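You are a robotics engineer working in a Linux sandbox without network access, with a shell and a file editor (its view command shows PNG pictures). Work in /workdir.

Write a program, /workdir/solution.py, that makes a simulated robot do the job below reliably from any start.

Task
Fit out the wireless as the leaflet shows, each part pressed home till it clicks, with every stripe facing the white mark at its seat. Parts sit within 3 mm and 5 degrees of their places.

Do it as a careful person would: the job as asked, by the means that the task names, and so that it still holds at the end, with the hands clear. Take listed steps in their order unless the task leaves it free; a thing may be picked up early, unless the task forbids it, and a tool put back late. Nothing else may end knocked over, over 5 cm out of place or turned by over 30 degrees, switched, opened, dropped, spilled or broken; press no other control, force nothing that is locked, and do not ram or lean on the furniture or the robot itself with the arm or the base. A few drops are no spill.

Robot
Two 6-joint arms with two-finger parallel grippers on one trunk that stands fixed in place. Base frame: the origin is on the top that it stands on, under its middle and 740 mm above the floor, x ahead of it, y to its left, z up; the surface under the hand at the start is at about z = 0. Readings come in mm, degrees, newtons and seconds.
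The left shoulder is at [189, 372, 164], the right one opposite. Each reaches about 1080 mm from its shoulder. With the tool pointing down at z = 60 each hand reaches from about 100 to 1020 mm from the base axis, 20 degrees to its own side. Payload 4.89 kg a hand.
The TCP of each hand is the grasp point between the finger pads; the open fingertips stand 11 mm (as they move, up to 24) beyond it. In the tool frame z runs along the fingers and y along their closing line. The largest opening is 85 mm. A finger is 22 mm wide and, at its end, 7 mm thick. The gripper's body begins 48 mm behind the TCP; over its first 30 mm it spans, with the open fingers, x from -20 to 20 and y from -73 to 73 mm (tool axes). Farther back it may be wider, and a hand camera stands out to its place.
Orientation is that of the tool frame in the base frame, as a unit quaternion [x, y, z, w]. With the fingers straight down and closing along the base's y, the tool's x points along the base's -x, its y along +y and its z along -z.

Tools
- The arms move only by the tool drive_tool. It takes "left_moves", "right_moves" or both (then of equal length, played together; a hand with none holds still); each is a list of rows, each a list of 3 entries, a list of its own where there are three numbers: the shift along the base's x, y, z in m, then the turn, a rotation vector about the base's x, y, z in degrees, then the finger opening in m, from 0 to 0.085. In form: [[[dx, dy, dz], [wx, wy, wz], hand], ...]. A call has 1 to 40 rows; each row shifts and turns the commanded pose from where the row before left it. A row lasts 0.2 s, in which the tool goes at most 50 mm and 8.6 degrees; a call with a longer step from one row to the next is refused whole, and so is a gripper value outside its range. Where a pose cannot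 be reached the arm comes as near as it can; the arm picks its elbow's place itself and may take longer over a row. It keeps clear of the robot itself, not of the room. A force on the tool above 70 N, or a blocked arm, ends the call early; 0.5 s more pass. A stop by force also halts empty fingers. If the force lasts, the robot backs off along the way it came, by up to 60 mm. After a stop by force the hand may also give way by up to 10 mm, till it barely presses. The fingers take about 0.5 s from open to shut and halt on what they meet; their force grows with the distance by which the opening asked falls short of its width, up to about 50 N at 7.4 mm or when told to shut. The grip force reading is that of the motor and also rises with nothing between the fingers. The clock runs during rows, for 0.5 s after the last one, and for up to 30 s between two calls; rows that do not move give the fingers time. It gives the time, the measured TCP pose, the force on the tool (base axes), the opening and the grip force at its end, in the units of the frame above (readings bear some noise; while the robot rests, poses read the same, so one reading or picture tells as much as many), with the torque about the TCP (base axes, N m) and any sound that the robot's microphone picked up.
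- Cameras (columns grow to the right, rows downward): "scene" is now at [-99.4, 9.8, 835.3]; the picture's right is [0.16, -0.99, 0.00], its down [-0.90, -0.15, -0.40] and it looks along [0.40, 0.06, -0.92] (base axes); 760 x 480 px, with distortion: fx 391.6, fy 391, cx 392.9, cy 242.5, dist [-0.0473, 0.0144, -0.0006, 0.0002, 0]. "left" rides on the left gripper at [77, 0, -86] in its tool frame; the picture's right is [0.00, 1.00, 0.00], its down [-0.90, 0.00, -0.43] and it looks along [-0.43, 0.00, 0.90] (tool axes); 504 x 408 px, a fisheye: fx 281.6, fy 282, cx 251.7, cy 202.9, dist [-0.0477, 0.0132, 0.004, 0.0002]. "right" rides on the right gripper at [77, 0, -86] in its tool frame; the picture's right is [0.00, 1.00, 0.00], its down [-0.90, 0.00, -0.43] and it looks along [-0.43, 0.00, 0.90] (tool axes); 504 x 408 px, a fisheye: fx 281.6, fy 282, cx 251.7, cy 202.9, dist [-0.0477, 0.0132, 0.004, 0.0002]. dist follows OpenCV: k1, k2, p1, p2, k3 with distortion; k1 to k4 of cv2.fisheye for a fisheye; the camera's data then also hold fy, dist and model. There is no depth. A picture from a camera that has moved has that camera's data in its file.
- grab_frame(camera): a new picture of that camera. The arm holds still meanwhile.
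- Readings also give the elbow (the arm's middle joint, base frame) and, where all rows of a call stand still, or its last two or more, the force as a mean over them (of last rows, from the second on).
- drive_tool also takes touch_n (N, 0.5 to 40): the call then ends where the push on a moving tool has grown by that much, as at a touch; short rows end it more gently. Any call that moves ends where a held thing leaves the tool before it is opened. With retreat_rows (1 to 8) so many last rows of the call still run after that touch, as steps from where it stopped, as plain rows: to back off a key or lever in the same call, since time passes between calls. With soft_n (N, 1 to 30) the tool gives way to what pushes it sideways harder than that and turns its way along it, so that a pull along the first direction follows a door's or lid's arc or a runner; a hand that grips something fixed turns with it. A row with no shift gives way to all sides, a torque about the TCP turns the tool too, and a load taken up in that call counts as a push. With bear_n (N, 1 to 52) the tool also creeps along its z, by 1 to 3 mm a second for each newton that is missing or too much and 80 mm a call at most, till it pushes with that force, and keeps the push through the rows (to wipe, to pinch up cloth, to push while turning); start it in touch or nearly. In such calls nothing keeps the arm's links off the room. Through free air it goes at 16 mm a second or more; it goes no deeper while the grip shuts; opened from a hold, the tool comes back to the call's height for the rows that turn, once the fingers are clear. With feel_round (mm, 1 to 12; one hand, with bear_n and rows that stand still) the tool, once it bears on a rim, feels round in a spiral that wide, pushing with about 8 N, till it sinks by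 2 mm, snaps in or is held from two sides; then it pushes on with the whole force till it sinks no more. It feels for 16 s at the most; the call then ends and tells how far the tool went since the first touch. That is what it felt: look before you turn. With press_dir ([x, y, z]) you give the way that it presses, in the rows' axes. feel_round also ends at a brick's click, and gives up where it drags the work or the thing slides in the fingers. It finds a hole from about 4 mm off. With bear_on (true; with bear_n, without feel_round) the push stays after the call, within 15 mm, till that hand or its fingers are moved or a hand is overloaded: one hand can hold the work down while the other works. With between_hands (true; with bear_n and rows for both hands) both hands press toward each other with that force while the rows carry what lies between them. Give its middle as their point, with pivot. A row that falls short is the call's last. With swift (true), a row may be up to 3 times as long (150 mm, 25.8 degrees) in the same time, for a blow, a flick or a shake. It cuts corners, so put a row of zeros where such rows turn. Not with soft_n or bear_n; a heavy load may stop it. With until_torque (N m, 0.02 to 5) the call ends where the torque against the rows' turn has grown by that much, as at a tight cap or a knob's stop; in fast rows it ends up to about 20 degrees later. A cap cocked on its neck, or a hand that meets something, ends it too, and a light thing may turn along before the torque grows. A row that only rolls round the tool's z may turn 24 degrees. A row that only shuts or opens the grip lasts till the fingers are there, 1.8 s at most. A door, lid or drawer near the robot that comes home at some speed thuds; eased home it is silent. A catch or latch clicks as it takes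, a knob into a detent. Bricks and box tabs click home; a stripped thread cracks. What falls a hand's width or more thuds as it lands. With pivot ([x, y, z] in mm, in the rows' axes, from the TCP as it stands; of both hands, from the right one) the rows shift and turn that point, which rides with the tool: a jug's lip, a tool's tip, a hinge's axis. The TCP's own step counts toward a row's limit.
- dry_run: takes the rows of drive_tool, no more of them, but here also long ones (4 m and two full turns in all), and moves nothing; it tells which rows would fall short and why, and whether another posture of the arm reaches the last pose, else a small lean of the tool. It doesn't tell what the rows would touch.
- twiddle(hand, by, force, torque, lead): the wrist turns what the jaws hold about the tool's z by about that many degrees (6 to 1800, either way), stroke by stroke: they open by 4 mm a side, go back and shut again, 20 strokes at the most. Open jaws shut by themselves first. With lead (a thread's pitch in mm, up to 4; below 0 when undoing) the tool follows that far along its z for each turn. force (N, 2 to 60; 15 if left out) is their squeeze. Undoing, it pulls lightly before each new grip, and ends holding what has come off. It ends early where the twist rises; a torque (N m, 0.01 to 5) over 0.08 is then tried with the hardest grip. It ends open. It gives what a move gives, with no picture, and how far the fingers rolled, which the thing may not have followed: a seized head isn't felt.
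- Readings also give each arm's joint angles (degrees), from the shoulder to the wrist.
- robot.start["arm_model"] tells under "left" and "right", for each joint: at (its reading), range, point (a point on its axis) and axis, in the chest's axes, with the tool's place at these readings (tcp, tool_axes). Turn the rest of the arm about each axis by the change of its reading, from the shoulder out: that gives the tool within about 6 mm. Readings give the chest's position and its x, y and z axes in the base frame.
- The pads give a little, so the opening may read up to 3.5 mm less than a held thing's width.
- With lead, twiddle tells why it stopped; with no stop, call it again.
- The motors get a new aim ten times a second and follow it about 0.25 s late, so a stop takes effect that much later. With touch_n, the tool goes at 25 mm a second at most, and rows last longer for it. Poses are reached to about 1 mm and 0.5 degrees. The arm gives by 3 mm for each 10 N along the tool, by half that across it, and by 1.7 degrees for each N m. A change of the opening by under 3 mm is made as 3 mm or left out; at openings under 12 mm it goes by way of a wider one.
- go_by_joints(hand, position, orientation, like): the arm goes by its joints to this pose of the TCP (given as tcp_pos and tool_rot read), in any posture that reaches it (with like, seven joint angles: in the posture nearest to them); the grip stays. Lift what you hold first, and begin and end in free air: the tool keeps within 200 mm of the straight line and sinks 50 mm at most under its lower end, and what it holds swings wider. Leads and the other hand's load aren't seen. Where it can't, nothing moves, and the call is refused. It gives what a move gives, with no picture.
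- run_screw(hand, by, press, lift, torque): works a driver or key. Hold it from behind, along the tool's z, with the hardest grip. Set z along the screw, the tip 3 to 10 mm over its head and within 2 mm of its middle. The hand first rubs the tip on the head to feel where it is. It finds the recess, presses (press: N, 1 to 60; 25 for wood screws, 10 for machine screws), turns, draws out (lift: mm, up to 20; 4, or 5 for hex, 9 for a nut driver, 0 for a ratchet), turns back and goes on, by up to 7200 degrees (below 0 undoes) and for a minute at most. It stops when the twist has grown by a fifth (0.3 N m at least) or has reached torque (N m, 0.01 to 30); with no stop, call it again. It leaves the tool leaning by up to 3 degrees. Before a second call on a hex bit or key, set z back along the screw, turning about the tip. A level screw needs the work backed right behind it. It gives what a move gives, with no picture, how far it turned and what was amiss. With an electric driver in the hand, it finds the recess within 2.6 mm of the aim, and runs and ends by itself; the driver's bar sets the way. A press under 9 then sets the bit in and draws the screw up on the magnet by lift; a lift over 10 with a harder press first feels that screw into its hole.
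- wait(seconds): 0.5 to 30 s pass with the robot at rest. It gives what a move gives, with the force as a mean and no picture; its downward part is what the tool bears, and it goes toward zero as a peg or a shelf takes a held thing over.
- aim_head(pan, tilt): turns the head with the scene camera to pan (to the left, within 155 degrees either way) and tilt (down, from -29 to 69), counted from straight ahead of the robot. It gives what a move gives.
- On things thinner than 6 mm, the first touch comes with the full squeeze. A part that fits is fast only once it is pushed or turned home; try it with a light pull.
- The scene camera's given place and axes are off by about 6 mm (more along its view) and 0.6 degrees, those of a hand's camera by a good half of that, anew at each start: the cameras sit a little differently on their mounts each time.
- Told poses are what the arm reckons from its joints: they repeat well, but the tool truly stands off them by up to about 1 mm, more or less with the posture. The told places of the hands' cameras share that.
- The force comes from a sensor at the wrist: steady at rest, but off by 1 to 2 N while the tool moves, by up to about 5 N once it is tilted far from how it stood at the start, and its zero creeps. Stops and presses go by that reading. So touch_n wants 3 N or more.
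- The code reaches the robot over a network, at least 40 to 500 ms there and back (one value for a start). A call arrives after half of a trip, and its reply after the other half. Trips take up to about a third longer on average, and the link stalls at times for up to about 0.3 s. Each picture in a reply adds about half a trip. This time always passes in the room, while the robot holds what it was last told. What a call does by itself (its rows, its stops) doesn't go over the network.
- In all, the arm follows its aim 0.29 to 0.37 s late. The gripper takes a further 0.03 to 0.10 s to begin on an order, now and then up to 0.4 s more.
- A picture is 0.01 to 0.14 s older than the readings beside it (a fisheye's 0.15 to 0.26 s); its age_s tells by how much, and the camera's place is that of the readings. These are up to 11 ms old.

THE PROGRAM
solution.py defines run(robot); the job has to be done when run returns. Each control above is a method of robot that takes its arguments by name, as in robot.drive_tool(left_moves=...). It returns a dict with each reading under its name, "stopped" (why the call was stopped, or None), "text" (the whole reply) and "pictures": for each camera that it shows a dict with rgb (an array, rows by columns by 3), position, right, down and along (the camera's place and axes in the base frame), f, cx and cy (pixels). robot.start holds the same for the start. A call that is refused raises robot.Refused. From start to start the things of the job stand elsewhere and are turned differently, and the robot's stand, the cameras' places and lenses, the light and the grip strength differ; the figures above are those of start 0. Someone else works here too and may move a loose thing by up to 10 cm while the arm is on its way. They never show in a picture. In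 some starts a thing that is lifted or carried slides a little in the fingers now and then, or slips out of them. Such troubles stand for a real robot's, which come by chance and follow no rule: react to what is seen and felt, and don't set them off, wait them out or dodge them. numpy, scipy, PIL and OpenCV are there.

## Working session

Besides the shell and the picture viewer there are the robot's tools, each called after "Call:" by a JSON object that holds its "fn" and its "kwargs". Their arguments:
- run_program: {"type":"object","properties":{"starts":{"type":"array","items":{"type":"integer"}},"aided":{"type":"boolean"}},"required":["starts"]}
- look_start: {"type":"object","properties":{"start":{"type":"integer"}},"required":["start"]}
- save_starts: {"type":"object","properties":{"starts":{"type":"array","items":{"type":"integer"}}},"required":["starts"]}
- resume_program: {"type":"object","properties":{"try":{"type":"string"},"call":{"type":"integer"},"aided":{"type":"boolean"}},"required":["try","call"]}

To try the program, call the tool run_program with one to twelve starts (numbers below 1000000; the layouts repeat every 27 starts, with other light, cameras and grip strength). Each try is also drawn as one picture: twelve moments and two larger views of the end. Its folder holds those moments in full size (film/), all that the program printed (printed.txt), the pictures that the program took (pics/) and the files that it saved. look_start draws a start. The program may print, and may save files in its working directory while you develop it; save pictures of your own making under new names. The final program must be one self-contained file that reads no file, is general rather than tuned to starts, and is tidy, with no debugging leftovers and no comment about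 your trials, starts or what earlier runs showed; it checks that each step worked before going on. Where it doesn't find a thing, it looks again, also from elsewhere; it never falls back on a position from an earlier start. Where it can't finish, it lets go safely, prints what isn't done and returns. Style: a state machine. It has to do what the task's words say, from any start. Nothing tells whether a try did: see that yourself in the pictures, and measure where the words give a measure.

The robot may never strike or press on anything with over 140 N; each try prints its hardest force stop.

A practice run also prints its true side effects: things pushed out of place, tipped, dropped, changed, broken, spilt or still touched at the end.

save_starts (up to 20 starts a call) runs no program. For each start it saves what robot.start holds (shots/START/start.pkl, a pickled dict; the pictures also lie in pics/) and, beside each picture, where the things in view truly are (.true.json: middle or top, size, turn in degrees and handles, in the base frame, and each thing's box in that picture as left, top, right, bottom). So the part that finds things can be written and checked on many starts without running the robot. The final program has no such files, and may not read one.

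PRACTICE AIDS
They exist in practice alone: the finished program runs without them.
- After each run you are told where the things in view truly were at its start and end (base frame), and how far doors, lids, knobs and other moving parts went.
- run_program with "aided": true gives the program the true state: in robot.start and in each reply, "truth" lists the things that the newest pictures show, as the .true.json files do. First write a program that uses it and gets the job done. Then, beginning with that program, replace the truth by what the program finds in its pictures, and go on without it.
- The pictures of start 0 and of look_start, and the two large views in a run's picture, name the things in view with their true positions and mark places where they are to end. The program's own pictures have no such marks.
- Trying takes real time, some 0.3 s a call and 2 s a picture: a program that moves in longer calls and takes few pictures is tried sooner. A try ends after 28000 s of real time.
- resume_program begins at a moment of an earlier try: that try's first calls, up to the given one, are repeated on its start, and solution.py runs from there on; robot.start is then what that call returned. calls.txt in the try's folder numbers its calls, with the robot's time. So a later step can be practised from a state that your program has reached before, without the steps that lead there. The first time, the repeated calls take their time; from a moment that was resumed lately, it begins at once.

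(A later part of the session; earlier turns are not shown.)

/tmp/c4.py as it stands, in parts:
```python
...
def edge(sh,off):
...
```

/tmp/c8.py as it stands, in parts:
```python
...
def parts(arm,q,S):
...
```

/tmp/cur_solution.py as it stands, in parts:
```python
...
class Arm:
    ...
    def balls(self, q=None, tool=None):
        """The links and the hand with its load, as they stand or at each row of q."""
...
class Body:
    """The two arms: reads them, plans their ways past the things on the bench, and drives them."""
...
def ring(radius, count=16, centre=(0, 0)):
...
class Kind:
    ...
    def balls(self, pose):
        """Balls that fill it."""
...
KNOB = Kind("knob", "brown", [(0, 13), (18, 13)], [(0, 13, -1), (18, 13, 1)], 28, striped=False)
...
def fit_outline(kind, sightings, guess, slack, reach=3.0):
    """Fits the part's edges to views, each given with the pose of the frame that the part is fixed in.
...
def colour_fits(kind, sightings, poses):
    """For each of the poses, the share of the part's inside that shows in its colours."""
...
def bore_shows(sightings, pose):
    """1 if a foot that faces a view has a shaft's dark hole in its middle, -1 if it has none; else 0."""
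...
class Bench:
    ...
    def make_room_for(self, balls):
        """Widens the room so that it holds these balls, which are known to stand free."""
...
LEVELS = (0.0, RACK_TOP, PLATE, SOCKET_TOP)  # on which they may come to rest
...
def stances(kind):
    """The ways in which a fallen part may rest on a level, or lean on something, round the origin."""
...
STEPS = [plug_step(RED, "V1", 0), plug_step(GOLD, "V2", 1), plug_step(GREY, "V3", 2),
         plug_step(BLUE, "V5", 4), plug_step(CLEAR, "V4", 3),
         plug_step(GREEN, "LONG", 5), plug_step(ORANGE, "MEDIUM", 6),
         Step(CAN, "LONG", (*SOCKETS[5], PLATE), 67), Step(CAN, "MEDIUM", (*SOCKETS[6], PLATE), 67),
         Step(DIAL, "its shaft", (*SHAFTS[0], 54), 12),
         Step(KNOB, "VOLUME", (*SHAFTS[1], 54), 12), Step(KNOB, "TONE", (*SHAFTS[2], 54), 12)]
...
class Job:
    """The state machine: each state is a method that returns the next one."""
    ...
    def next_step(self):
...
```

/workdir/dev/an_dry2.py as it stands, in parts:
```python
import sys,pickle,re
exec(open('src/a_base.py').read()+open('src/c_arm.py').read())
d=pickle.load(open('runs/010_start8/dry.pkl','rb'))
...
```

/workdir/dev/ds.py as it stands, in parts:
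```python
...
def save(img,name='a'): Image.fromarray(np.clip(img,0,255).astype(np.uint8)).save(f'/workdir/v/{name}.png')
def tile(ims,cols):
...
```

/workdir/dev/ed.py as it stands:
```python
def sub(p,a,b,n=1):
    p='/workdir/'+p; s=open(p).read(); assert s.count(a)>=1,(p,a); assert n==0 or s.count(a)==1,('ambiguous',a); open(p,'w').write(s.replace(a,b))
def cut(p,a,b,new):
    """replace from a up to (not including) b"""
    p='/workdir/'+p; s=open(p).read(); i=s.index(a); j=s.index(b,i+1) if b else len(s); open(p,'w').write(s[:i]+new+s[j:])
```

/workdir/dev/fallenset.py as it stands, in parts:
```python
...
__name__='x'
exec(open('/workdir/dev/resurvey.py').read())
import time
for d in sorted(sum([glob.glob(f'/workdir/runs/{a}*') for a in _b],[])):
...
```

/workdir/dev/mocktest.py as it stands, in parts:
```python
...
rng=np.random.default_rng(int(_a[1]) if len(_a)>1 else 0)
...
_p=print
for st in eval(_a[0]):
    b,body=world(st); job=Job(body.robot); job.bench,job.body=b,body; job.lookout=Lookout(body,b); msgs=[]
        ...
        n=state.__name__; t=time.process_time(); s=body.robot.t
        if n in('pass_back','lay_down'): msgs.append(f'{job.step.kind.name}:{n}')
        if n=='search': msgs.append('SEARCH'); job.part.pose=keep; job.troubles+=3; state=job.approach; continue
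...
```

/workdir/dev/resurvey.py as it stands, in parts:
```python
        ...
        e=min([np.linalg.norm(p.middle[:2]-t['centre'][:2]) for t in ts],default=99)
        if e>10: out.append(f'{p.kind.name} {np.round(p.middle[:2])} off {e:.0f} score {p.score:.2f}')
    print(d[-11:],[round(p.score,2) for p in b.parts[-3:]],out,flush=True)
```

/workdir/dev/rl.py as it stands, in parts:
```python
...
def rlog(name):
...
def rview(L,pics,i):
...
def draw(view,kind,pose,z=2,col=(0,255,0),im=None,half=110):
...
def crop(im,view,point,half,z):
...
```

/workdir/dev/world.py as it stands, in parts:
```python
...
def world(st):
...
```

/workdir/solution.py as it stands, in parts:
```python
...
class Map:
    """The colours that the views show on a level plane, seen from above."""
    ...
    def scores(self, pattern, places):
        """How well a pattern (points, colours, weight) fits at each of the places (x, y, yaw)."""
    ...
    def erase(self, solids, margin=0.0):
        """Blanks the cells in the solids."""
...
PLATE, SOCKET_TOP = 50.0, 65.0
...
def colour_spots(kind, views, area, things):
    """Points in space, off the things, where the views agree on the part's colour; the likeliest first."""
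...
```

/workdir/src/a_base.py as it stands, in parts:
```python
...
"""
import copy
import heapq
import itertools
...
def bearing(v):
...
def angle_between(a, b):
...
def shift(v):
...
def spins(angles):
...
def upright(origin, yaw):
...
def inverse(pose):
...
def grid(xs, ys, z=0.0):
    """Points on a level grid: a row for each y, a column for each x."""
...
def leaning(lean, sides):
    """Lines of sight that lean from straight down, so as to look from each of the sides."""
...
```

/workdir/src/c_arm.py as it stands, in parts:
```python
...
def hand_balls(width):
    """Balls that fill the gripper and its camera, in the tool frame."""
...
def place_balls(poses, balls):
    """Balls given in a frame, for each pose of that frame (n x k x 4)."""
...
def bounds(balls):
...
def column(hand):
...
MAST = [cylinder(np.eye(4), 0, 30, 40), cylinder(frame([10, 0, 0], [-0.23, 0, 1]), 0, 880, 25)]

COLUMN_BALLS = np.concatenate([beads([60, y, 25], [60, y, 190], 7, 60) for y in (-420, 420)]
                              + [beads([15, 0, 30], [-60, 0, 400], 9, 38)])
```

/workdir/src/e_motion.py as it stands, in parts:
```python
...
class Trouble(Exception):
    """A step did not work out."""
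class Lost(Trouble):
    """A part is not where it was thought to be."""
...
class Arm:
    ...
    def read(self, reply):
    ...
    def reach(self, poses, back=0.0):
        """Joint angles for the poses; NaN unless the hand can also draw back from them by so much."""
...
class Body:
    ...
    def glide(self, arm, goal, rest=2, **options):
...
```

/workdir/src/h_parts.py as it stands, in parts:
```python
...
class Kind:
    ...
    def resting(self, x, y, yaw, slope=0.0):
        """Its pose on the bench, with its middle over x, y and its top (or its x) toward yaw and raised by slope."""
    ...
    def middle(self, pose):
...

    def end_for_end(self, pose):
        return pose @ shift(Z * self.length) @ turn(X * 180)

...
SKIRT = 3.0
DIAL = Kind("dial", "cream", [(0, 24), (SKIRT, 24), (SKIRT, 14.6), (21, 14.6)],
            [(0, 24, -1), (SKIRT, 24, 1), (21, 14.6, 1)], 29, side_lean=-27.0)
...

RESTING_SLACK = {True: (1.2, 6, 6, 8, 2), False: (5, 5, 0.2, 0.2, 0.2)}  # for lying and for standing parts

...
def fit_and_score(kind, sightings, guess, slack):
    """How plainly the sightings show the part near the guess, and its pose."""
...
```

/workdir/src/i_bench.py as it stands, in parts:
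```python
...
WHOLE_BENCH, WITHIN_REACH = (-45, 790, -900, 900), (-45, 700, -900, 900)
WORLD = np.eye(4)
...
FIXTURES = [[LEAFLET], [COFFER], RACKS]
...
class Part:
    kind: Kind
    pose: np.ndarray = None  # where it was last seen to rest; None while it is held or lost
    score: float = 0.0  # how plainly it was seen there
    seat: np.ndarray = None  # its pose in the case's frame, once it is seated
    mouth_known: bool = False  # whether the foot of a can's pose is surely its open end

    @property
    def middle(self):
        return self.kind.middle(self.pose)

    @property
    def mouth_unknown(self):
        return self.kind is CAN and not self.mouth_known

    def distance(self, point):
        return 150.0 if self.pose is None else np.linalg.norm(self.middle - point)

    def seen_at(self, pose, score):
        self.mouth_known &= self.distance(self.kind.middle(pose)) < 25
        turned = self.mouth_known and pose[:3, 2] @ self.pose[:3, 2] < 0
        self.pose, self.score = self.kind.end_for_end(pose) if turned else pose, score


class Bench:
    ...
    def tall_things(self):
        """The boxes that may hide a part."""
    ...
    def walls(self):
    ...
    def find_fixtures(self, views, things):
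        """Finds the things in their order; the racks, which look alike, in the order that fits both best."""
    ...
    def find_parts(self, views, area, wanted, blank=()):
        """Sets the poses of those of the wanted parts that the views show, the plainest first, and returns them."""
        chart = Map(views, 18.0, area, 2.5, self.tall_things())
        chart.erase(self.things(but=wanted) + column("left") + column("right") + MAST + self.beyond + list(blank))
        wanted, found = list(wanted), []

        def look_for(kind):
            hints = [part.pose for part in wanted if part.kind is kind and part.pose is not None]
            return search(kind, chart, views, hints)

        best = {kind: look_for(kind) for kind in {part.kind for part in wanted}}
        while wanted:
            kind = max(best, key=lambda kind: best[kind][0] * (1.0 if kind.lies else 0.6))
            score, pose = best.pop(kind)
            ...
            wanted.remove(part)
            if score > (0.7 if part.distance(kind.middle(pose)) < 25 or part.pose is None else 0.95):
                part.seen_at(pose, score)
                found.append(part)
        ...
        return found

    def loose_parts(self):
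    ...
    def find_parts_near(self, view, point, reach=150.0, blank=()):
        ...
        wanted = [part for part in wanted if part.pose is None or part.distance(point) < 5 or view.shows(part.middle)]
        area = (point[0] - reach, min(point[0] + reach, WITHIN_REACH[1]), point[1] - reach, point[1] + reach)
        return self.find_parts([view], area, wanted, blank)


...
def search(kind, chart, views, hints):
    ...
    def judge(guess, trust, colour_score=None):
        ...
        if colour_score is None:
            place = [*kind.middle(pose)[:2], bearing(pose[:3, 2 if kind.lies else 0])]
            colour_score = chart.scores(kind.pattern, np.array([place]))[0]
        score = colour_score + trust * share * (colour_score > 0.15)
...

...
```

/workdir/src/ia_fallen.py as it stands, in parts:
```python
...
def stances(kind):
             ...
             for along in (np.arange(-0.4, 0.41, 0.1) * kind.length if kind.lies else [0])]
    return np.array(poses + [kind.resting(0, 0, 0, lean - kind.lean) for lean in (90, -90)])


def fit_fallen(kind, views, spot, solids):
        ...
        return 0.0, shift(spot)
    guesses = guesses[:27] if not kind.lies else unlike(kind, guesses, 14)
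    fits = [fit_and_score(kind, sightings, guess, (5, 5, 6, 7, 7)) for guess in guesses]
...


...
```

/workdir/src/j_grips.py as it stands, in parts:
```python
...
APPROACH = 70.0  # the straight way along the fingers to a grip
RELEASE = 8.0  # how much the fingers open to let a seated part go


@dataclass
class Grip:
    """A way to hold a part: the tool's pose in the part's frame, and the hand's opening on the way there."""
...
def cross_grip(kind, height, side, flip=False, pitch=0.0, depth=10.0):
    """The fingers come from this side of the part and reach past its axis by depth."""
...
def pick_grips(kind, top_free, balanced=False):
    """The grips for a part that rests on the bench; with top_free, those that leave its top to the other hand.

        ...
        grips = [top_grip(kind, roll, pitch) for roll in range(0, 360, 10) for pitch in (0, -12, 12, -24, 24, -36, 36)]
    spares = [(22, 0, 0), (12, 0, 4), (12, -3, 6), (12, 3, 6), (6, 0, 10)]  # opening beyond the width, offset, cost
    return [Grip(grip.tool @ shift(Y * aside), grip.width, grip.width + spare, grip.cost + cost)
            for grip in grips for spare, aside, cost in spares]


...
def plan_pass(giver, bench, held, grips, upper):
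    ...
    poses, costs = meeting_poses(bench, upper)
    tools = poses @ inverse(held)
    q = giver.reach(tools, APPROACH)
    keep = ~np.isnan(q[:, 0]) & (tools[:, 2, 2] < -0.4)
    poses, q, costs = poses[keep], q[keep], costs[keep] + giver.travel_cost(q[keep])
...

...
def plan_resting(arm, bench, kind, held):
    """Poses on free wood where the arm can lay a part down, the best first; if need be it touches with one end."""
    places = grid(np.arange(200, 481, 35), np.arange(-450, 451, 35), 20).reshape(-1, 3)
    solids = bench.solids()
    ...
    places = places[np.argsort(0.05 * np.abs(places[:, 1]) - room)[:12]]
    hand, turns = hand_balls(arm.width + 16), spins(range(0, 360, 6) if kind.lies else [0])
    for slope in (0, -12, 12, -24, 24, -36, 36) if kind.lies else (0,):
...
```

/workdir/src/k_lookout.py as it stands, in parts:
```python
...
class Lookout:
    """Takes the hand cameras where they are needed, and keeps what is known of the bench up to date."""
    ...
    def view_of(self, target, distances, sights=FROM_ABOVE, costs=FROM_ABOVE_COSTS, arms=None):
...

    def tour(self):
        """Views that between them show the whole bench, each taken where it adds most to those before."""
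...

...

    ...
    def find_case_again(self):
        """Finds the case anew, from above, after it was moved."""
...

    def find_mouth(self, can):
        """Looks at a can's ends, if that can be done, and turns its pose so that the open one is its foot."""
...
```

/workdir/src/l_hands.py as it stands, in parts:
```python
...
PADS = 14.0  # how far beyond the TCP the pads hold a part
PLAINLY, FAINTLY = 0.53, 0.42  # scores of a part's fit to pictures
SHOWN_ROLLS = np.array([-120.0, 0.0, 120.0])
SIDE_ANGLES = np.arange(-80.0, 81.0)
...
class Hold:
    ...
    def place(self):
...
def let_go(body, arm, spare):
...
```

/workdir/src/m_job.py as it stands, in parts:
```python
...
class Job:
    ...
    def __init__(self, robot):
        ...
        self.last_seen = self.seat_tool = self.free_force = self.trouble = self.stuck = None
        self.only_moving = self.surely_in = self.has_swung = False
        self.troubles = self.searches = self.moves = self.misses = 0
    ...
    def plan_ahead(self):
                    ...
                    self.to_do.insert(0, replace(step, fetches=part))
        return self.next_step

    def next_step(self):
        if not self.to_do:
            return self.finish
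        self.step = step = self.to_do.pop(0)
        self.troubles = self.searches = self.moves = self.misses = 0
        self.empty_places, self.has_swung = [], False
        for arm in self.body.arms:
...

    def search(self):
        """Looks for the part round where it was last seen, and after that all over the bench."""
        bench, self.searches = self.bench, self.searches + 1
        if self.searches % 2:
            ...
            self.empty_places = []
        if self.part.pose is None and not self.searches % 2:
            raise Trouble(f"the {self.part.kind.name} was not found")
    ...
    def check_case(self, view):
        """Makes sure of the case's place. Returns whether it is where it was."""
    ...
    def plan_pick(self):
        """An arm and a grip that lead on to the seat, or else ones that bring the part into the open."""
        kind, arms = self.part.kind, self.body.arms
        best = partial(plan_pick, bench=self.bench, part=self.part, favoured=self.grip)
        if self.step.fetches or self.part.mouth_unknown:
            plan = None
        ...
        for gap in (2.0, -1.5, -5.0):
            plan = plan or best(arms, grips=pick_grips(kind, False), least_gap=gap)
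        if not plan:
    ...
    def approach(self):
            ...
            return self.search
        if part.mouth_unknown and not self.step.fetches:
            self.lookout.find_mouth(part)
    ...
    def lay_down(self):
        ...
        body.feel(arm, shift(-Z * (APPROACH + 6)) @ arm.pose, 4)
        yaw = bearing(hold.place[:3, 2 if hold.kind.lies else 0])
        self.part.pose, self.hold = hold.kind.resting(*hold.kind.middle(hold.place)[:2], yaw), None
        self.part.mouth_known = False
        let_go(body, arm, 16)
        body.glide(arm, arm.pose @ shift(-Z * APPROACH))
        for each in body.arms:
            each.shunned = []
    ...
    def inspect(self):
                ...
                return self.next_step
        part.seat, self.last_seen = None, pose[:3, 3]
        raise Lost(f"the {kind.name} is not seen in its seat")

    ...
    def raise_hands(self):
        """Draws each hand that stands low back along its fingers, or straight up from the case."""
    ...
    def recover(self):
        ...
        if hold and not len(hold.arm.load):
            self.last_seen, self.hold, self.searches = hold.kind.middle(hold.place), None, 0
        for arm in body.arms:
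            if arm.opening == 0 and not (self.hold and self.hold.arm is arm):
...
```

```bash
cd /workdir && rm -rf /tmp/src_s7 && cp -r src /tmp/src_s7 && cat > /tmp/e1.py <<'EOF'
exec(open('/workdir/dev/ed.py').read())
# ---- kinds
sub('src/h_parts.py','''    def end_for_end(self, pose):
''','''    def place_of(self, pose):
        """Its x, y and yaw, as resting() takes them."""
        return [*self.middle(pose)[:2], bearing(pose[:3, 2 if self.lies else 0])]

    def askew(self, pose):
        """By how much its axis leans otherwise than when it rests as usual."""
        return abs(90 - angle_between(pose[:3, 2], Z) - self.lean)

    def end_for_end(self, pose):
''')
sub('src/l_hands.py','''PLAINLY, FAINTLY = 0.53, 0.42  # scores of a part's fit to pictures
''','')
sub('src/h_parts.py','''RESTING_SLACK = {''','''PLAINLY, FAINTLY = 0.53, 0.42  # scores of a part's fit to pictures
RESTING_SLACK = {''')
# ---- parts
sub('src/i_bench.py','''    score: float = 0.0  # how plainly it was seen there
''','')
sub('src/i_bench.py','''    def distance(self, point):
        return 150.0''','''    @property
    def toppled(self):
        return self.pose is not None and self.kind.askew(self.pose) > 40

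    @property
    def astray(self):
        """Whether it has toppled, or rests on some other thing."""
        if self.pose is None:
            return False
        usual = self.kind.resting(*self.kind.place_of(self.pose))
        return self.kind.askew(self.pose) > 15 or self.middle[2] > self.kind.middle(usual)[2] + 5

    def distance(self, point):
        return 150.0''')
sub('src/i_bench.py','''    def seen_at(self, pose, score):''','''    def seen_at(self, pose):''')
sub('src/i_bench.py','''        self.pose, self.score = self.kind.end_for_end(pose) if turned else pose, score
''','''        self.pose = self.kind.end_for_end(pose) if turned else pose

    def shows_in(self, view):
        """Whether the view shows it where it was last seen."""
        return fit_and_score(self.kind, [(view, WORLD)], self.pose, (2, 2, 2, 3, 3))[0] > FAINTLY
''')
sub('src/i_bench.py','''part.seen_at(pose, score)''','''part.seen_at(pose)''')
sub('src/i_bench.py','''        chart = Map(views, 18.0, area, 2.5, self.tall_things())
        chart.erase(self.things(but=wanted) + column("left") + column("right") + MAST + self.beyond + list(blank))
        wanted, found = list(wanted), []
''','''        wanted, found = [part for part in wanted if not part.astray], []
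        chart = Map(views, 18.0, area, 2.5, self.tall_things())
        chart.erase(self.things(but=wanted) + TRUNK + self.beyond + list(blank))
''')
sub('src/i_bench.py','''        area = (point[0] - reach, min(point[0] + reach, WITHIN_REACH[1]), point[1] - reach, point[1] + reach)
        return self.find_parts([view], area, wanted, blank)
''','''        strays = [part for part in wanted if part.astray and part.shows_in(view)]
        return strays + self.find_parts([view], area_round(point, reach), wanted, blank)


def area_round(point, reach):
    return point[0] - reach, min(point[0] + reach, WITHIN_REACH[1]), point[1] - reach, point[1] + reach
''')
sub('src/i_bench.py','''            place = [*kind.middle(pose)[:2], bearing(pose[:3, 2 if kind.lies else 0])]
            colour_score = chart.scores(kind.pattern, np.array([place]))[0]''','''            colour_score = chart.scores(kind.pattern, np.array([kind.place_of(pose)]))[0]''')
sub('src/c_arm.py','''COLUMN_BALLS =''','''TRUNK = column("left") + column("right") + MAST
COLUMN_BALLS =''')
sub('src/e_motion.py','column("left") + column("right") + MAST','TRUNK')
sub('src/l_hands.py','column("left") + column("right") + MAST','TRUNK')
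sub('src/j_grips.py','column("left") + column("right")','TRUNK')
# ---- grips
sub('src/j_grips.py','''    spares = [(22, 0, 0), (12, 0, 4), (12, -3, 6), (12, 3, 6), (6, 0, 10)]  # opening beyond the width, offset, cost
    return [Grip(grip.tool @ shift(Y * aside), grip.width, grip.width + spare, grip.cost + cost)
            for grip in grips for spare, aside, cost in spares]
''','''    return with_openings(grips)


def with_openings(grips):
    """Each of the grips, with the hand opened wide and, for tight places, less so."""
    spares = [(22, 0, 0), (12, 0, 4), (12, -3, 6), (12, 3, 6), (6, 0, 10)]  # opening beyond the width, offset, cost
    return [Grip(grip.tool @ shift(Y * aside), grip.width, grip.width + spare, grip.cost + cost)
            for grip in grips for spare, aside, cost in spares]


def landings(kind, held):
    """Poses at the origin in which a held part can be set down, the best first; if need be it touches with an edge."""
    for slope in (0, -12, 12, -24, 24, -36, 36) if kind.lies else (0, -15, -30, -42, kind.side_lean - 90):
        poses = kind.resting(0, 0, 0, slope) @ ALL_ROUND
        yield poses[np.argmin((poses @ inverse(held))[:, 2, 2])]


def turning_grips(part):
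    """The grips across a toppled part that lean so far that the hand can set it down turned toward its usual rest."""
    kind, grips = part.kind, []
    heights = [SKIRT / 2] if kind is DIAL else kind.length / 2 + np.array([0, -4, 4])
    for height, *rest in itertools.product(heights, (False, True), range(-75, 76, 15), (10, 5, 2)):
        grip = cross_grip(kind, height, 0, *rest)
        for landing in landings(kind, inverse(grip.tool)):
            tool, left = landing @ grip.tool, kind.askew(landing)
            lowest = bounds(place_balls(tool, hand_balls(grip.width)))[0][0, 2]
            if left < kind.askew(part.pose) - 40 and lowest > 1.5 and angle_between(tool[:3, 2], -Z) < 50:
                grips += [replace(grip, tool=spin @ grip.tool, cost=grip.cost + 0.4 * left) for spin in ALL_ROUND[::3]]
                break
    return with_openings(grips)
''')
sub('src/j_grips.py','''RELEASE = 8.0  # how much the fingers open to let a seated part go
''','''RELEASE = 8.0  # how much the fingers open to let a seated part go
ALL_ROUND = spins(range(0, 360, 6))
''')
cut('src/j_grips.py','''    """Poses on free wood where the arm can lay''','''    places = grid(np.arange(200''','''    """Poses on free wood where the arm can lay a part down, the best first."""
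''')
cut('src/j_grips.py','''    hand, turns = hand_balls(arm.width + 16)''','''        tools = poses @ inverse(held)
        q = arm.reach(tools, APPROACH)
        gaps''','''    places = np.array([upright([x, y, 0], yaw) for x, y, _ in places for yaw in range(0, 360, 30)])
    hand = hand_balls(arm.width + 16)
    for landing in landings(kind, held):
        poses = places @ landing
''')
# ---- lookout
sub('src/k_lookout.py','''    def tour(self):''','''    def views_round(self, target, distance):
        """Views of a point from three sides, as far as they can be had."""
        views, asides = [], np.array([0, -25, 25, -50, 50])
        for side in (60, 180, 300):
            sights = np.concatenate([leaning(lean, side + asides) for lean in (34, 20)])
            with contextlib.suppress(NoWay):
                views.append(self.view_of(target, [distance], sights, np.add.outer([0, 700], 12 * abs(asides)).ravel()))
        return views

    def tour(self):''')
sub('src/k_lookout.py','''    def find_mouth(self, can):''','''    def find_fallen(self, part, views, area):
        """Has a close look at the likeliest spots for a part that may rest in any way, and sets its pose."""
        bench, kind = self.bench, part.kind
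        things, spots = bench.things(but=[part]), [] if part.pose is None else [part.middle]
        spots += itertools.islice(colour_spots(kind, views, area, things + TRUNK + bench.beyond), 5)
        fit = partial(fit_fallen, kind, solids=bench.walls()[:1] + things)
        for _, guess in sorted((fit(views, spot) for spot in spots), key=lambda each: -each[0])[:3]:
            score, pose = fit(self.views_round(kind.middle(guess), 220), kind.middle(guess))
            print('fallen', np.round(kind.middle(guess)), round(_, 2), '->', np.round(kind.middle(pose)), round(score, 2), round(kind.askew(pose)))  # DEV
            if score > PLAINLY:
                part.pose, part.mouth_known = pose, False
                part.pose = pose if part.astray else kind.resting(*kind.place_of(pose))
                return

    def find_mouth(self, can):''')
sub('src/a_base.py','import copy\n','import contextlib\nimport copy\n')
# ---- job
sub('src/m_job.py','self.only_moving = self.surely_in = self.has_swung = False','self.only_moving = self.surely_in = self.has_swung = self.has_fallen = False')
sub('src/m_job.py','self.empty_places, self.has_swung = [], False','self.empty_places, self.has_swung, self.has_fallen = [], False, False')
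cut('src/m_job.py','''        bench, self.searches = self.bench, self.searches + 1''','''        if self.part.pose is None and not self.searches % 2:''','''        bench, lookout, self.searches = self.bench, self.lookout, self.searches + 1
        if self.searches % 2:
            target, area = np.append(self.last_seen[:2], PLATE), area_round(self.last_seen, 230)
            views = [lookout.view_of(target, [290])]
            self.check_case(views[0])
            bench.find_parts_near(views[0], self.last_seen, 230, self.empty_places)
            views += lookout.views_round(target, 290) if self.has_fallen else []
        else:
            self.raise_hands()
            views, area = lookout.tour(), WITHIN_REACH
            lookout.find_case_again()
            bench.find_fixtures(views, FIXTURES)
            bench.find_parts(views, area, bench.loose_parts(), self.empty_places)
            self.empty_places, self.has_fallen = [], self.has_fallen or self.part.pose is None
        if self.has_fallen:
            lookout.find_fallen(self.part, views, area)
''')
sub('src/m_job.py','''        kind, arms = self.part.kind, self.body.arms
        best = partial(plan_pick, bench=self.bench, part=self.part, favoured=self.grip)
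        if self.step.fetches or self.part.mouth_unknown:''','''        part, kind, arms = self.part, self.part.kind, self.body.arms
        best = partial(plan_pick, bench=self.bench, part=part, favoured=self.grip)
        if self.step.fetches or part.mouth_unknown or part.toppled:''')
sub('src/m_job.py','''plan = plan or best(arms, grips=pick_grips(kind, False), least_gap=gap)''','''plan = plan or best(arms, grips=turning_grips(part) if part.toppled else pick_grips(kind, False), least_gap=gap)''')
sub('src/m_job.py','''        if part.mouth_unknown and not self.step.fetches:''','''        if part.mouth_unknown and not (self.step.fetches or part.astray):''')
sub('src/m_job.py','''        yaw = bearing(hold.place[:3, 2 if hold.kind.lies else 0])
        self.part.pose, self.hold = hold.kind.resting(*hold.kind.middle(hold.place)[:2], yaw), None
        self.part.mouth_known = False
        let_go(body, arm, 16)
        body.glide(arm, arm.pose @ shift(-Z * APPROACH))
''','''        self.part.pose, self.hold = hold.kind.resting(*hold.kind.place_of(hold.place)), None
        self.part.mouth_known = False
        let_go(body, arm, 16)
        body.glide(arm, arm.pose @ shift(-Z * APPROACH))
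''')
sub('src/m_job.py','''            return self.next_step
        return self.approach

    # -- seating''','''            return self.next_step
        if not hold.kind.lies:
            self.note_fall(self.part.middle)
        return self.approach

    # -- seating''')
sub('src/m_job.py','''    def search(self):''','''    def note_fall(self, point):
        """The part may have come to rest in any way, somewhere round this point."""
        self.part.pose = self.part.seat = self.hold = None
        self.last_seen, self.has_fallen, self.searches = point, True, 0

    def search(self):''')
sub('src/m_job.py','''        part.seat, self.last_seen = None, pose[:3, 3]
        raise Lost(f"the {kind.name} is not seen in its seat")''','''        self.note_fall(pose[:3, 3])
        raise Trouble(f"the {kind.name} is not seen in its seat")''')
sub('src/m_job.py','''            self.last_seen, self.hold, self.searches = hold.kind.middle(hold.place), None, 0
''','''            self.note_fall(hold.kind.middle(hold.place))
''')
sub('dev/resurvey.py',"off {e:.0f} score {p.score:.2f}","off {e:.0f}")
sub('dev/resurvey.py',"[round(p.score,2) for p in b.parts[-3:]],","")
EOF
python3 /tmp/e1.py && python3 build.py dev && python3 -m pyflakes solution.py 2>/dev/null | head; cat dev/world.py | head -30; cat dev/rl.py
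```

```text
exec(open('/workdir/dev/ds.py').read())
exec(open('/workdir/dev/mock.py').read())
K={'red':RED,'gold':GOLD,'grey':GREY,'blue':BLUE,'clear':CLEAR,'green':GREEN,'orange':ORANGE,'screening':CAN,'tuning':DIAL,'fluted':KNOB}
poses=pickle.load(open('/workdir/dev/poses.pkl','rb')); calib=pickle.load(open('/workdir/dev/calib.pkl','rb'))
def world(st):
    T=pickle.load(open(glob.glob(f'/workdir/runs/01[123]_start{st}/log.pkl')[0],'rb'))['truth']
    b=Bench(); b.unexplored=[]; b.case=calib[st][0]; up=lambda t:upright([*t['centre'][:2],0],t['yaw'])
    b.fixtures[LEAFLET]=up(tfind(T,'leaflet')[0]); c=[t for t in T if 'coffer' in t['name']][0]; b.fixtures[COFFER]=upright([*c['centre'][:2],0],-84)
    b.fixtures[RACKS[0]]=up(tfind(T,'long valve rack')[0])@shift(-30*X); b.fixtures[RACKS[1]]=up(tfind(T,'short valve rack')[0])
    b.right=c['centre'][1]-220; b.left=max(540,c['centre'][1]+1135)
    order=[RED,GOLD,GREY,BLUE,CLEAR,GREEN,ORANGE,CAN,DIAL,KNOB]
    b.parts=sorted([Part(K[n],shift(np.r_[(c-K[n].middle(P))[:2],0])@P) for n,P,c in poses[st]],key=lambda p:order.index(p.kind))
    return b,Body(Mock(globals(),st),b)
"""run-log tools: exec(open('dev/rl.py').read())"""
exec(open('/workdir/dev/ds.py').read())
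np.set_printoptions(suppress=True,linewidth=200,precision=2)
KN={k.name:k for k in (RED,GOLD,GREY,BLUE,CLEAR,GREEN,ORANGE,CAN,DIAL,KNOB)}
def rlog(name):
    d=glob.glob(f'/workdir/runs/{name}*')[0] if not name.startswith('/') else name
    L=pickle.load(open(d+'/log.pkl','rb')); pics=sorted(p for p in glob.glob(d+'/pics/*.png') if not p.split('/')[-1].startswith('000'))
    return L,pics
def rview(L,pics,i):
    e=L[i]; p=dict(e['picture'],rgb=np.array(Image.open(pics[i]).convert('RGB')))
    cam=Camera(p,e['tools'][e['hand']]); cam.correction=[x for x in L if x['hand']==e['hand']][-1]['correction']
    return View(cam,p,e['balls'].astype(float))
def tname(k): return {'can':'screening can','dial':'tuning dial','knob':'fluted knob'}.get(k.name,k.name)
def truth_of(e,kind,near):
    ts=[t for t in e['truth'] or [] if t['name']==tname(kind)]
    return min(ts,key=lambda t:np.linalg.norm(np.array(t['centre'])-near)) if ts else None
def draw(view,kind,pose,z=2,col=(0,255,0),im=None,half=110):
    im=cv2.resize(view.rgb,None,fx=z,fy=z,interpolation=cv2.INTER_CUBIC) if im is None else im
    pts,_=kind.edges(transform(inverse(pose),view.eye))
    for p in view.project(transform(pose,pts)): cv2.circle(im,tuple(int(v) for v in np.round((p+.5)*z-.5)),1 if z>2 else 0,col,-1)
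    return im
def crop(im,view,point,half,z):
    c=(view.project(np.array(point,float))*z).astype(int); h=half*z
    im=np.pad(im,((h,h),(h,h),(0,0))); c=np.clip(c,0,np.array(im.shape[1::-1])-2*h); return im[c[1]:c[1]+2*h,c[0]:c[0]+2*h]
```

```bash
cd /workdir && head -20 dev/ds.py && time python3 dev/fallenset.py 024_start 2>&1 | grep -E "dial|knob"
```

```text
import glob,pickle,sys,time,numpy as np,cv2
from PIL import Image
_src=''.join(open(p).read() for p in sorted(glob.glob('/workdir/src/*.py')))
open('/tmp/cur_solution.py','w').write(_src)
exec(compile(_src,'/tmp/cur_solution.py','exec'))
def load(start):
    d=pickle.load(open(glob.glob(f'/workdir/runs/01[123]_start{start}/log.pkl')[0],'rb'))
    cams={}; views=[]
    for v in d['views']:
        if v['hand'] not in cams: cams[v['hand']]=Camera(v['picture'],v['tool'])
        w=View(cams[v['hand']],v['picture'],v['balls'].astype(float)); w.tag=v['tag']; w.hand=v['hand']; w.truth=v['truth']; views.append(w)
    return views,d['truth']
def save(img,name='a'): Image.fromarray(np.clip(img,0,255).astype(np.uint8)).save(f'/workdir/v/{name}.png')
def tile(ims,cols):
    h=max(i.shape[0] for i in ims); w=max(i.shape[1] for i in ims); rows=(len(ims)+cols-1)//cols
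    o=np.zeros((rows*h,cols*w,3),np.uint8)
    for k,i in enumerate(ims):
        i=np.clip(i,0,255); i=i if i.ndim==3 else np.repeat(i[...,None],3,2)
        o[k//cols*h:k//cols*h+i.shape[0],k%cols*w:k%cols*w+i.shape[1]]=i
    return o
_start0 21 dial spots [10, 79, 93] [0.64, 0.04, 0.07] err [-0.  0. -0.] tilt 4 0 2s
_start0 26 knob spots [4, 209, 170, 248, 126] [0.9, 0.21, 0.55, 0.14, 0.62] err [ 1. -1. -1.] tilt 1 0 3s
start11 20 dial spots [11, 76, 92] [0.38, 0.07, 0.07] err [2. 7. 6.] tilt 120 0 2s
start11 25 knob spots [5, 203, 158, 171, 137] [1.12, 0.15, 0.11, 0.16, 0.0] err [ 0. -1.  2.] tilt 177 180 3s
start11 30 knob spots [5, 147, 138, 163, 151] [1.12, 0.66, 0.35, 0.49, 0.57] err [-1.  0. -0.] tilt 90 89 3s
start14 30 dial spots [10, 80, 91, 155, 230] [0.79, 0.09, 0.23, 0.0, 0.33] err [ 0.  1. -0.] tilt 3 0 4s
start14 35 knob spots [4, 132, 184, 253, 205] [0.97, 0.59, 0.56, 0.13, 0.08] err [ 0.  0. -2.] tilt 3 0 3s
start14 40 knob spots [153, 4, 190, 201, 164] [0.36, 0.92, 0.43, 0.53, 0.01] err [1. 2. 2.] tilt 177 180 3s
start17 21 dial spots [10, 79, 94, 187] [0.63, 0.07, 0.05, 0.33] err [-1. -1.  0.] tilt 2 0 3s
start17 26 knob spots [142, 86, 5, 165, 118] [0.43, 0.16, 1.14, 0.6, 0.55] err [ 0. -0.  2.] tilt 179 180 4s
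start17 31 knob spots [121, 6, 103, 241, 136] [0.49, 1.13, 0.88, 0.78, 0.54] err [-0. -1.  2.] tilt 179 180 3s
start25 22 dial spots [10, 79, 82, 217] [0.73, 0.2, 0.09, 0.33] err [0. 0. 0.] tilt 1 0 3s
start25 29 knob spots [4, 189, 166, 184, 196] [0.93, 0.06, 0.42, 0.33, 0.15] err [ 1.  0. -2.] tilt 2 0 3s
_start3 19 dial spots [11, 230, 79, 84] [0.5, 0.54, -0.02, 0.08] err [156. 159.  29.] tilt 119 0 3s
_start3 24 knob spots [172, 4, 160, 168, 188] [0.51, 0.99, 0.45, 0.13, 0.37] err [-0. -1. -2.] tilt 3 0 3s
_start3 29 knob spots [4, 131, 171, 142, 82] [0.96, 0.6, 0.59, 0.61, 0.5] err [ 0. -1. -1.] tilt 5 0 4s
_start5 18 dial spots [18, 91, 178, 146, 39] [0.65, 0.15, 0.24, 0.06, 0.06] err [ 3. 10.  1.] tilt 138 180 4s
_start5 26 knob spots [177, 148, 129, 63, 4] [0.53, 0.75, 0.37, 0.48, 1.13] err [0. 1. 2.] tilt 176 180 3s
_start5 31 knob spots [6, 99, 109, 142, 214] [1.0, 0.5, 0.48, 0.51, 0.53] err [-1.  1. -1.] tilt 2 0 3s
real	1m59.572s
user	1m59.411s
sys	0m0.324s
```

```bash
cd /workdir && cat > /tmp/t1.py <<'EOF'
__name__='x'
exec(open('/workdir/dev/resurvey.py').read())
ims=[]
for d,n in (('024_start11',20),('024_start3',19),('024_start5',18),('024_start0',21)):
    L,pics=rlog(d); at,t=L[n]['drop']; c=np.array(t['centre']); vs=[rview(L,pics,i) for i in(n,n+1,n+2)]
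    true=DIAL.resting(c[0],c[1],0,-t['tilt'])
    S=[(v,WORLD) for v in vs]
    s,p=fit_and_score(DIAL,S,true,(5,5,6,7,7))
    g=np.concatenate([shift([*c[:2],level]) @ stances(DIAL) for level in LEVELS]); cf=colour_fits(DIAL,S,g)
    print(d,t['tilt'],round(s,2),np.round(DIAL.middle(p)-c,1),round(angle_between(p[:3,2],Z)),'share',round(fit_outline(DIAL,S,true,(5,5,6,7,7),4.0)[1],2),'bore',bore_shows(S,p),'cf',np.round(cf[24:26],2),np.round(cf[:24].max(),2),np.round(cf[26:].max(),2))
    for v in vs:
        ims.append(crop(cv2.resize(v.rgb,None,fx=3,fy=3,interpolation=cv2.INTER_CUBIC),v,c,45,3)); ims.append(crop(draw(v,DIAL,p,3),v,c,45,3))
save(tile(ims,6))
EOF
python3 /tmp/t1.py
```

```text
024_start11 0 0.71 [ 0.8 -0.4 -0.5] 5 share 0.71 bore 0 cf [0.72 0.76] 0.89 0.62
024_start3 0 0.74 [ 0.3 -1.3  0.7] 1 share 0.74 bore 0 cf [0.65 0.67] 0.81 0.66
024_start5 180 0.95 [-0.3  1.  -0.1] 179 share 0.8 bore 1 cf [0.53 0.54] 0.57 0.55
024_start0 0 0.64 [-0.2  0.2 -0.4] 3 share 0.64 bore 0 cf [0.7  0.72] 0.89 0.59
```

View /workdir/v/a.png

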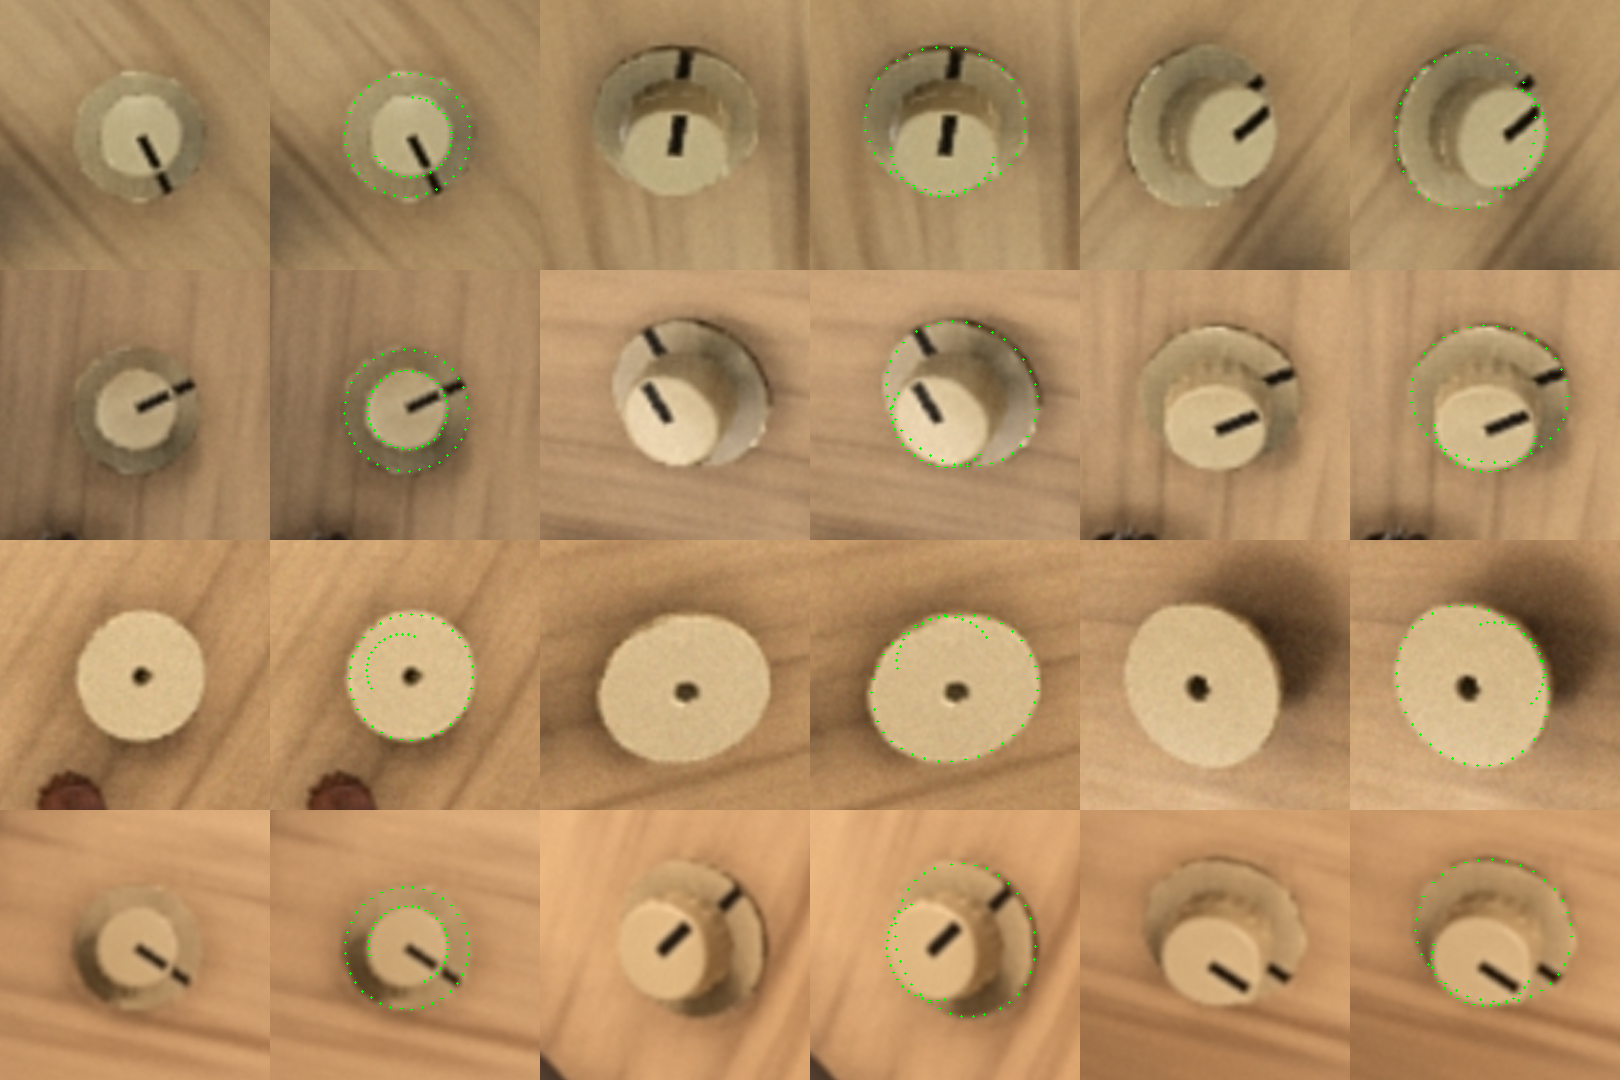

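```bash
cd /workdir && cat > /tmp/e2.py <<'EOF'
exec(open('/workdir/dev/ed.py').read())
sub('src/ia_fallen.py','''    return np.array(poses + [kind.resting(0, 0, 0, lean - kind.lean) for lean in (90, -90)])''',
'''    on_end = [kind.resting(x, y, 0, lean - kind.lean) for lean in (90, -90) for x, y in [(0, 0), *ring(8, 6)]]
    return np.array(poses + on_end)''')
sub('src/ia_fallen.py','guesses[:27]','guesses[:40]')
EOF
python3 /tmp/e2.py; sed -i 's/^        at,t=L\[n\]/        if os.environ.get("K") and L[n]["step"] not in os.environ["K"]: continue\n        at,t=L[n]/; s/^import time/import time,os/' dev/fallenset.py; K=dial python3 dev/fallenset.py 024_start
```

```text
_start0 21 dial spots [10, 79, 93] [0.64, 0.16, 0.07] err [-0.  0. -0.] tilt 4 0 4s
start11 20 dial spots [11, 76, 92] [0.7, 0.11, 0.09] err [ 1. -0. -0.] tilt 5 0 4s
start14 30 dial spots [10, 80, 91, 155, 230] [0.79, 0.09, 0.25, 0.03, 0.36] err [ 0.  1. -0.] tilt 3 0 5s
start17 21 dial spots [10, 79, 94, 187] [0.63, 0.08, 0.09, 0.33] err [-1. -1.  0.] tilt 2 0 5s
start25 22 dial spots [10, 79, 82, 217] [0.73, 0.22, 0.11, 0.33] err [0. 0. 0.] tilt 1 0 4s
_start3 19 dial spots [11, 230, 79, 84] [0.74, 0.54, 0.15, 0.1] err [ 0. -1.  1.] tilt 1 0 5s
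_start5 18 dial spots [18, 91, 178, 146, 39] [0.95, 0.22, 0.24, 0.1, 0.22] err [-0.  1. -0.] tilt 179 180 6s
```

```bash
cd /workdir && python3 - <<'EOF'
exec(open('/workdir/dev/ed.py').read())
sub('src/k_lookout.py','''            if score > PLAINLY:
                part.pose, part.mouth''','''            if score > (0.8 if kind is KNOB else PLAINLY):  # a rack's hole looks much like a knob
                part.pose, part.mouth''')
EOF
cat > dev/mockturn.py <<'EOF'
import sys
_a=sys.argv[1:]; sys.argv=sys.argv[:1]
src=open('/workdir/dev/mocktest.py').read()
sys.argv=['x','[]']; exec(src[:src.index("for st in eval")]); 
import builtins
_ld=Job.lay_down
for st in (0,5,11):
  for idx,slope in ((9,-117),(9,-180),(10,-90),(10,-180),(7,90),(7,-90),(5,-87),(0,91)):
    b,body=world(st); job=Job(body.robot); job.bench,job.body=b,body; job.lookout=Lookout(body,b)
    for a in body.arms: b.make_room_for(a.balls()[0]); body.glide(a,shift(Z*(370-a.pose[2,3]))@a.pose)
    job.to_do=[STEPS[idx]]; job.done=list(STEPS); job.next_step(); kind=job.part.kind; out=[]
    while True:
        xy=rng.uniform([150,-450],[550,450])
        if min(s.distance(np.array([*xy,15.])) for s in b.things(but=[job.part])+TRUNK)>35: break
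    job.part.pose=kind.resting(*xy,rng.uniform(0,360),slope); t0=time.process_time()
    try:
        state=job.approach
        while state.__name__!='lay_down': state=state()
        hold=job.hold; tilt=angle_between(hold.arm.pose[:3,2],-Z); up=hold.arm.pose[2,0]>0
        _f=Body.feel
        def feel(self,arm,goal,f): out.append((round(kind.askew(hold.place)),round(angle_between(arm.pose[:3,2],-Z)))); return _f(self,arm,goal,f)
        Body.feel=feel
        try: state()
        finally: Body.feel=_f
        builtins.print(st,kind.name,slope,np.round(xy),'pick tilt',round(tilt),'cam up' if up else 'cam down','-> askew,tilt',out,f'{time.process_time()-t0:.1f}s')
    except Trouble as e: builtins.print(st,kind.name,slope,np.round(xy),'TROUBLE',state.__name__,e)
EOF
python3 dev/mockturn.py 2>&1 | tail -40
```

```text
0 dial -117 [475. 371.] pick tilt 27 cam up -> askew,tilt [(42, 48)] 0.5s
0 dial -180 [367. 392.] pick tilt 60 cam up -> askew,tilt [(117, 3)] 1.5s
0 knob -90 [ 442. -292.] pick tilt 18 cam up -> askew,tilt [(42, 48)] 0.8s
0 knob -180 [ 161. -338.] pick tilt 60 cam up -> askew,tilt [(90, 30)] 1.3s
0 can 90 [204. 199.] pick tilt 60 cam down -> askew,tilt [(0, 30)] 1.3s
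0 can -90 [ 524. -128.] pick tilt 45 cam up -> askew,tilt [(0, 45)] 0.7s
0 green coil -87 [ 465. -235.] pick tilt 45 cam up -> askew,tilt [(0, 42)] 1.0s
0 red valve 91 [ 284. -315.] pick tilt 75 cam up -> askew,tilt [(0, 16)] 0.7s
5 dial -117 [ 312. -271.] pick tilt 32 cam up -> askew,tilt [(42, 48)] 0.4s
5 dial -180 [ 296. -355.] pick tilt 60 cam up -> askew,tilt [(117, 3)] 0.7s
5 knob -90 [326. 409.] pick tilt 0 cam down -> askew,tilt [(42, 48)] 1.3s
5 knob -180 [521. 421.] pick tilt 60 cam up -> askew,tilt [(90, 30)] 1.9s
  found 1 0
5 can 90 [542. 411.] pick tilt 45 cam up -> askew,tilt [(0, 45)] 1.9s
5 can -90 [506. 290.] pick tilt 60 cam up -> askew,tilt [(0, 30)] 1.8s
5 green coil -87 [471. 381.] pick tilt 45 cam up -> askew,tilt [(0, 42)] 1.8s
5 red valve 91 [327. 388.] pick tilt 60 cam down -> askew,tilt [(0, 31)] 0.8s
11 dial -117 [ 487. -390.] pick tilt 27 cam up -> askew,tilt [(42, 48)] 0.7s
11 dial -180 [384.  49.] pick tilt 45 cam up -> askew,tilt [(117, 18)] 0.8s
11 knob -90 [477. 114.] pick tilt 0 cam up -> askew,tilt [(42, 48)] 0.6s
11 knob -180 [371.  85.] pick tilt 45 cam up -> askew,tilt [(90, 45)] 1.4s
11 can 90 [313. 369.] pick tilt 75 cam up -> askew,tilt [(0, 15)] 0.7s
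11 can -90 [316. 297.] pick tilt 75 cam up -> askew,tilt [(0, 15)] 0.7s
11 green coil -87 [ 496. -396.] pick tilt 60 cam up -> askew,tilt [(0, 27)] 9.5s
11 red valve 91 [346. 429.] pick tilt 75 cam up -> askew,tilt [(0, 16)] 0.7s
```

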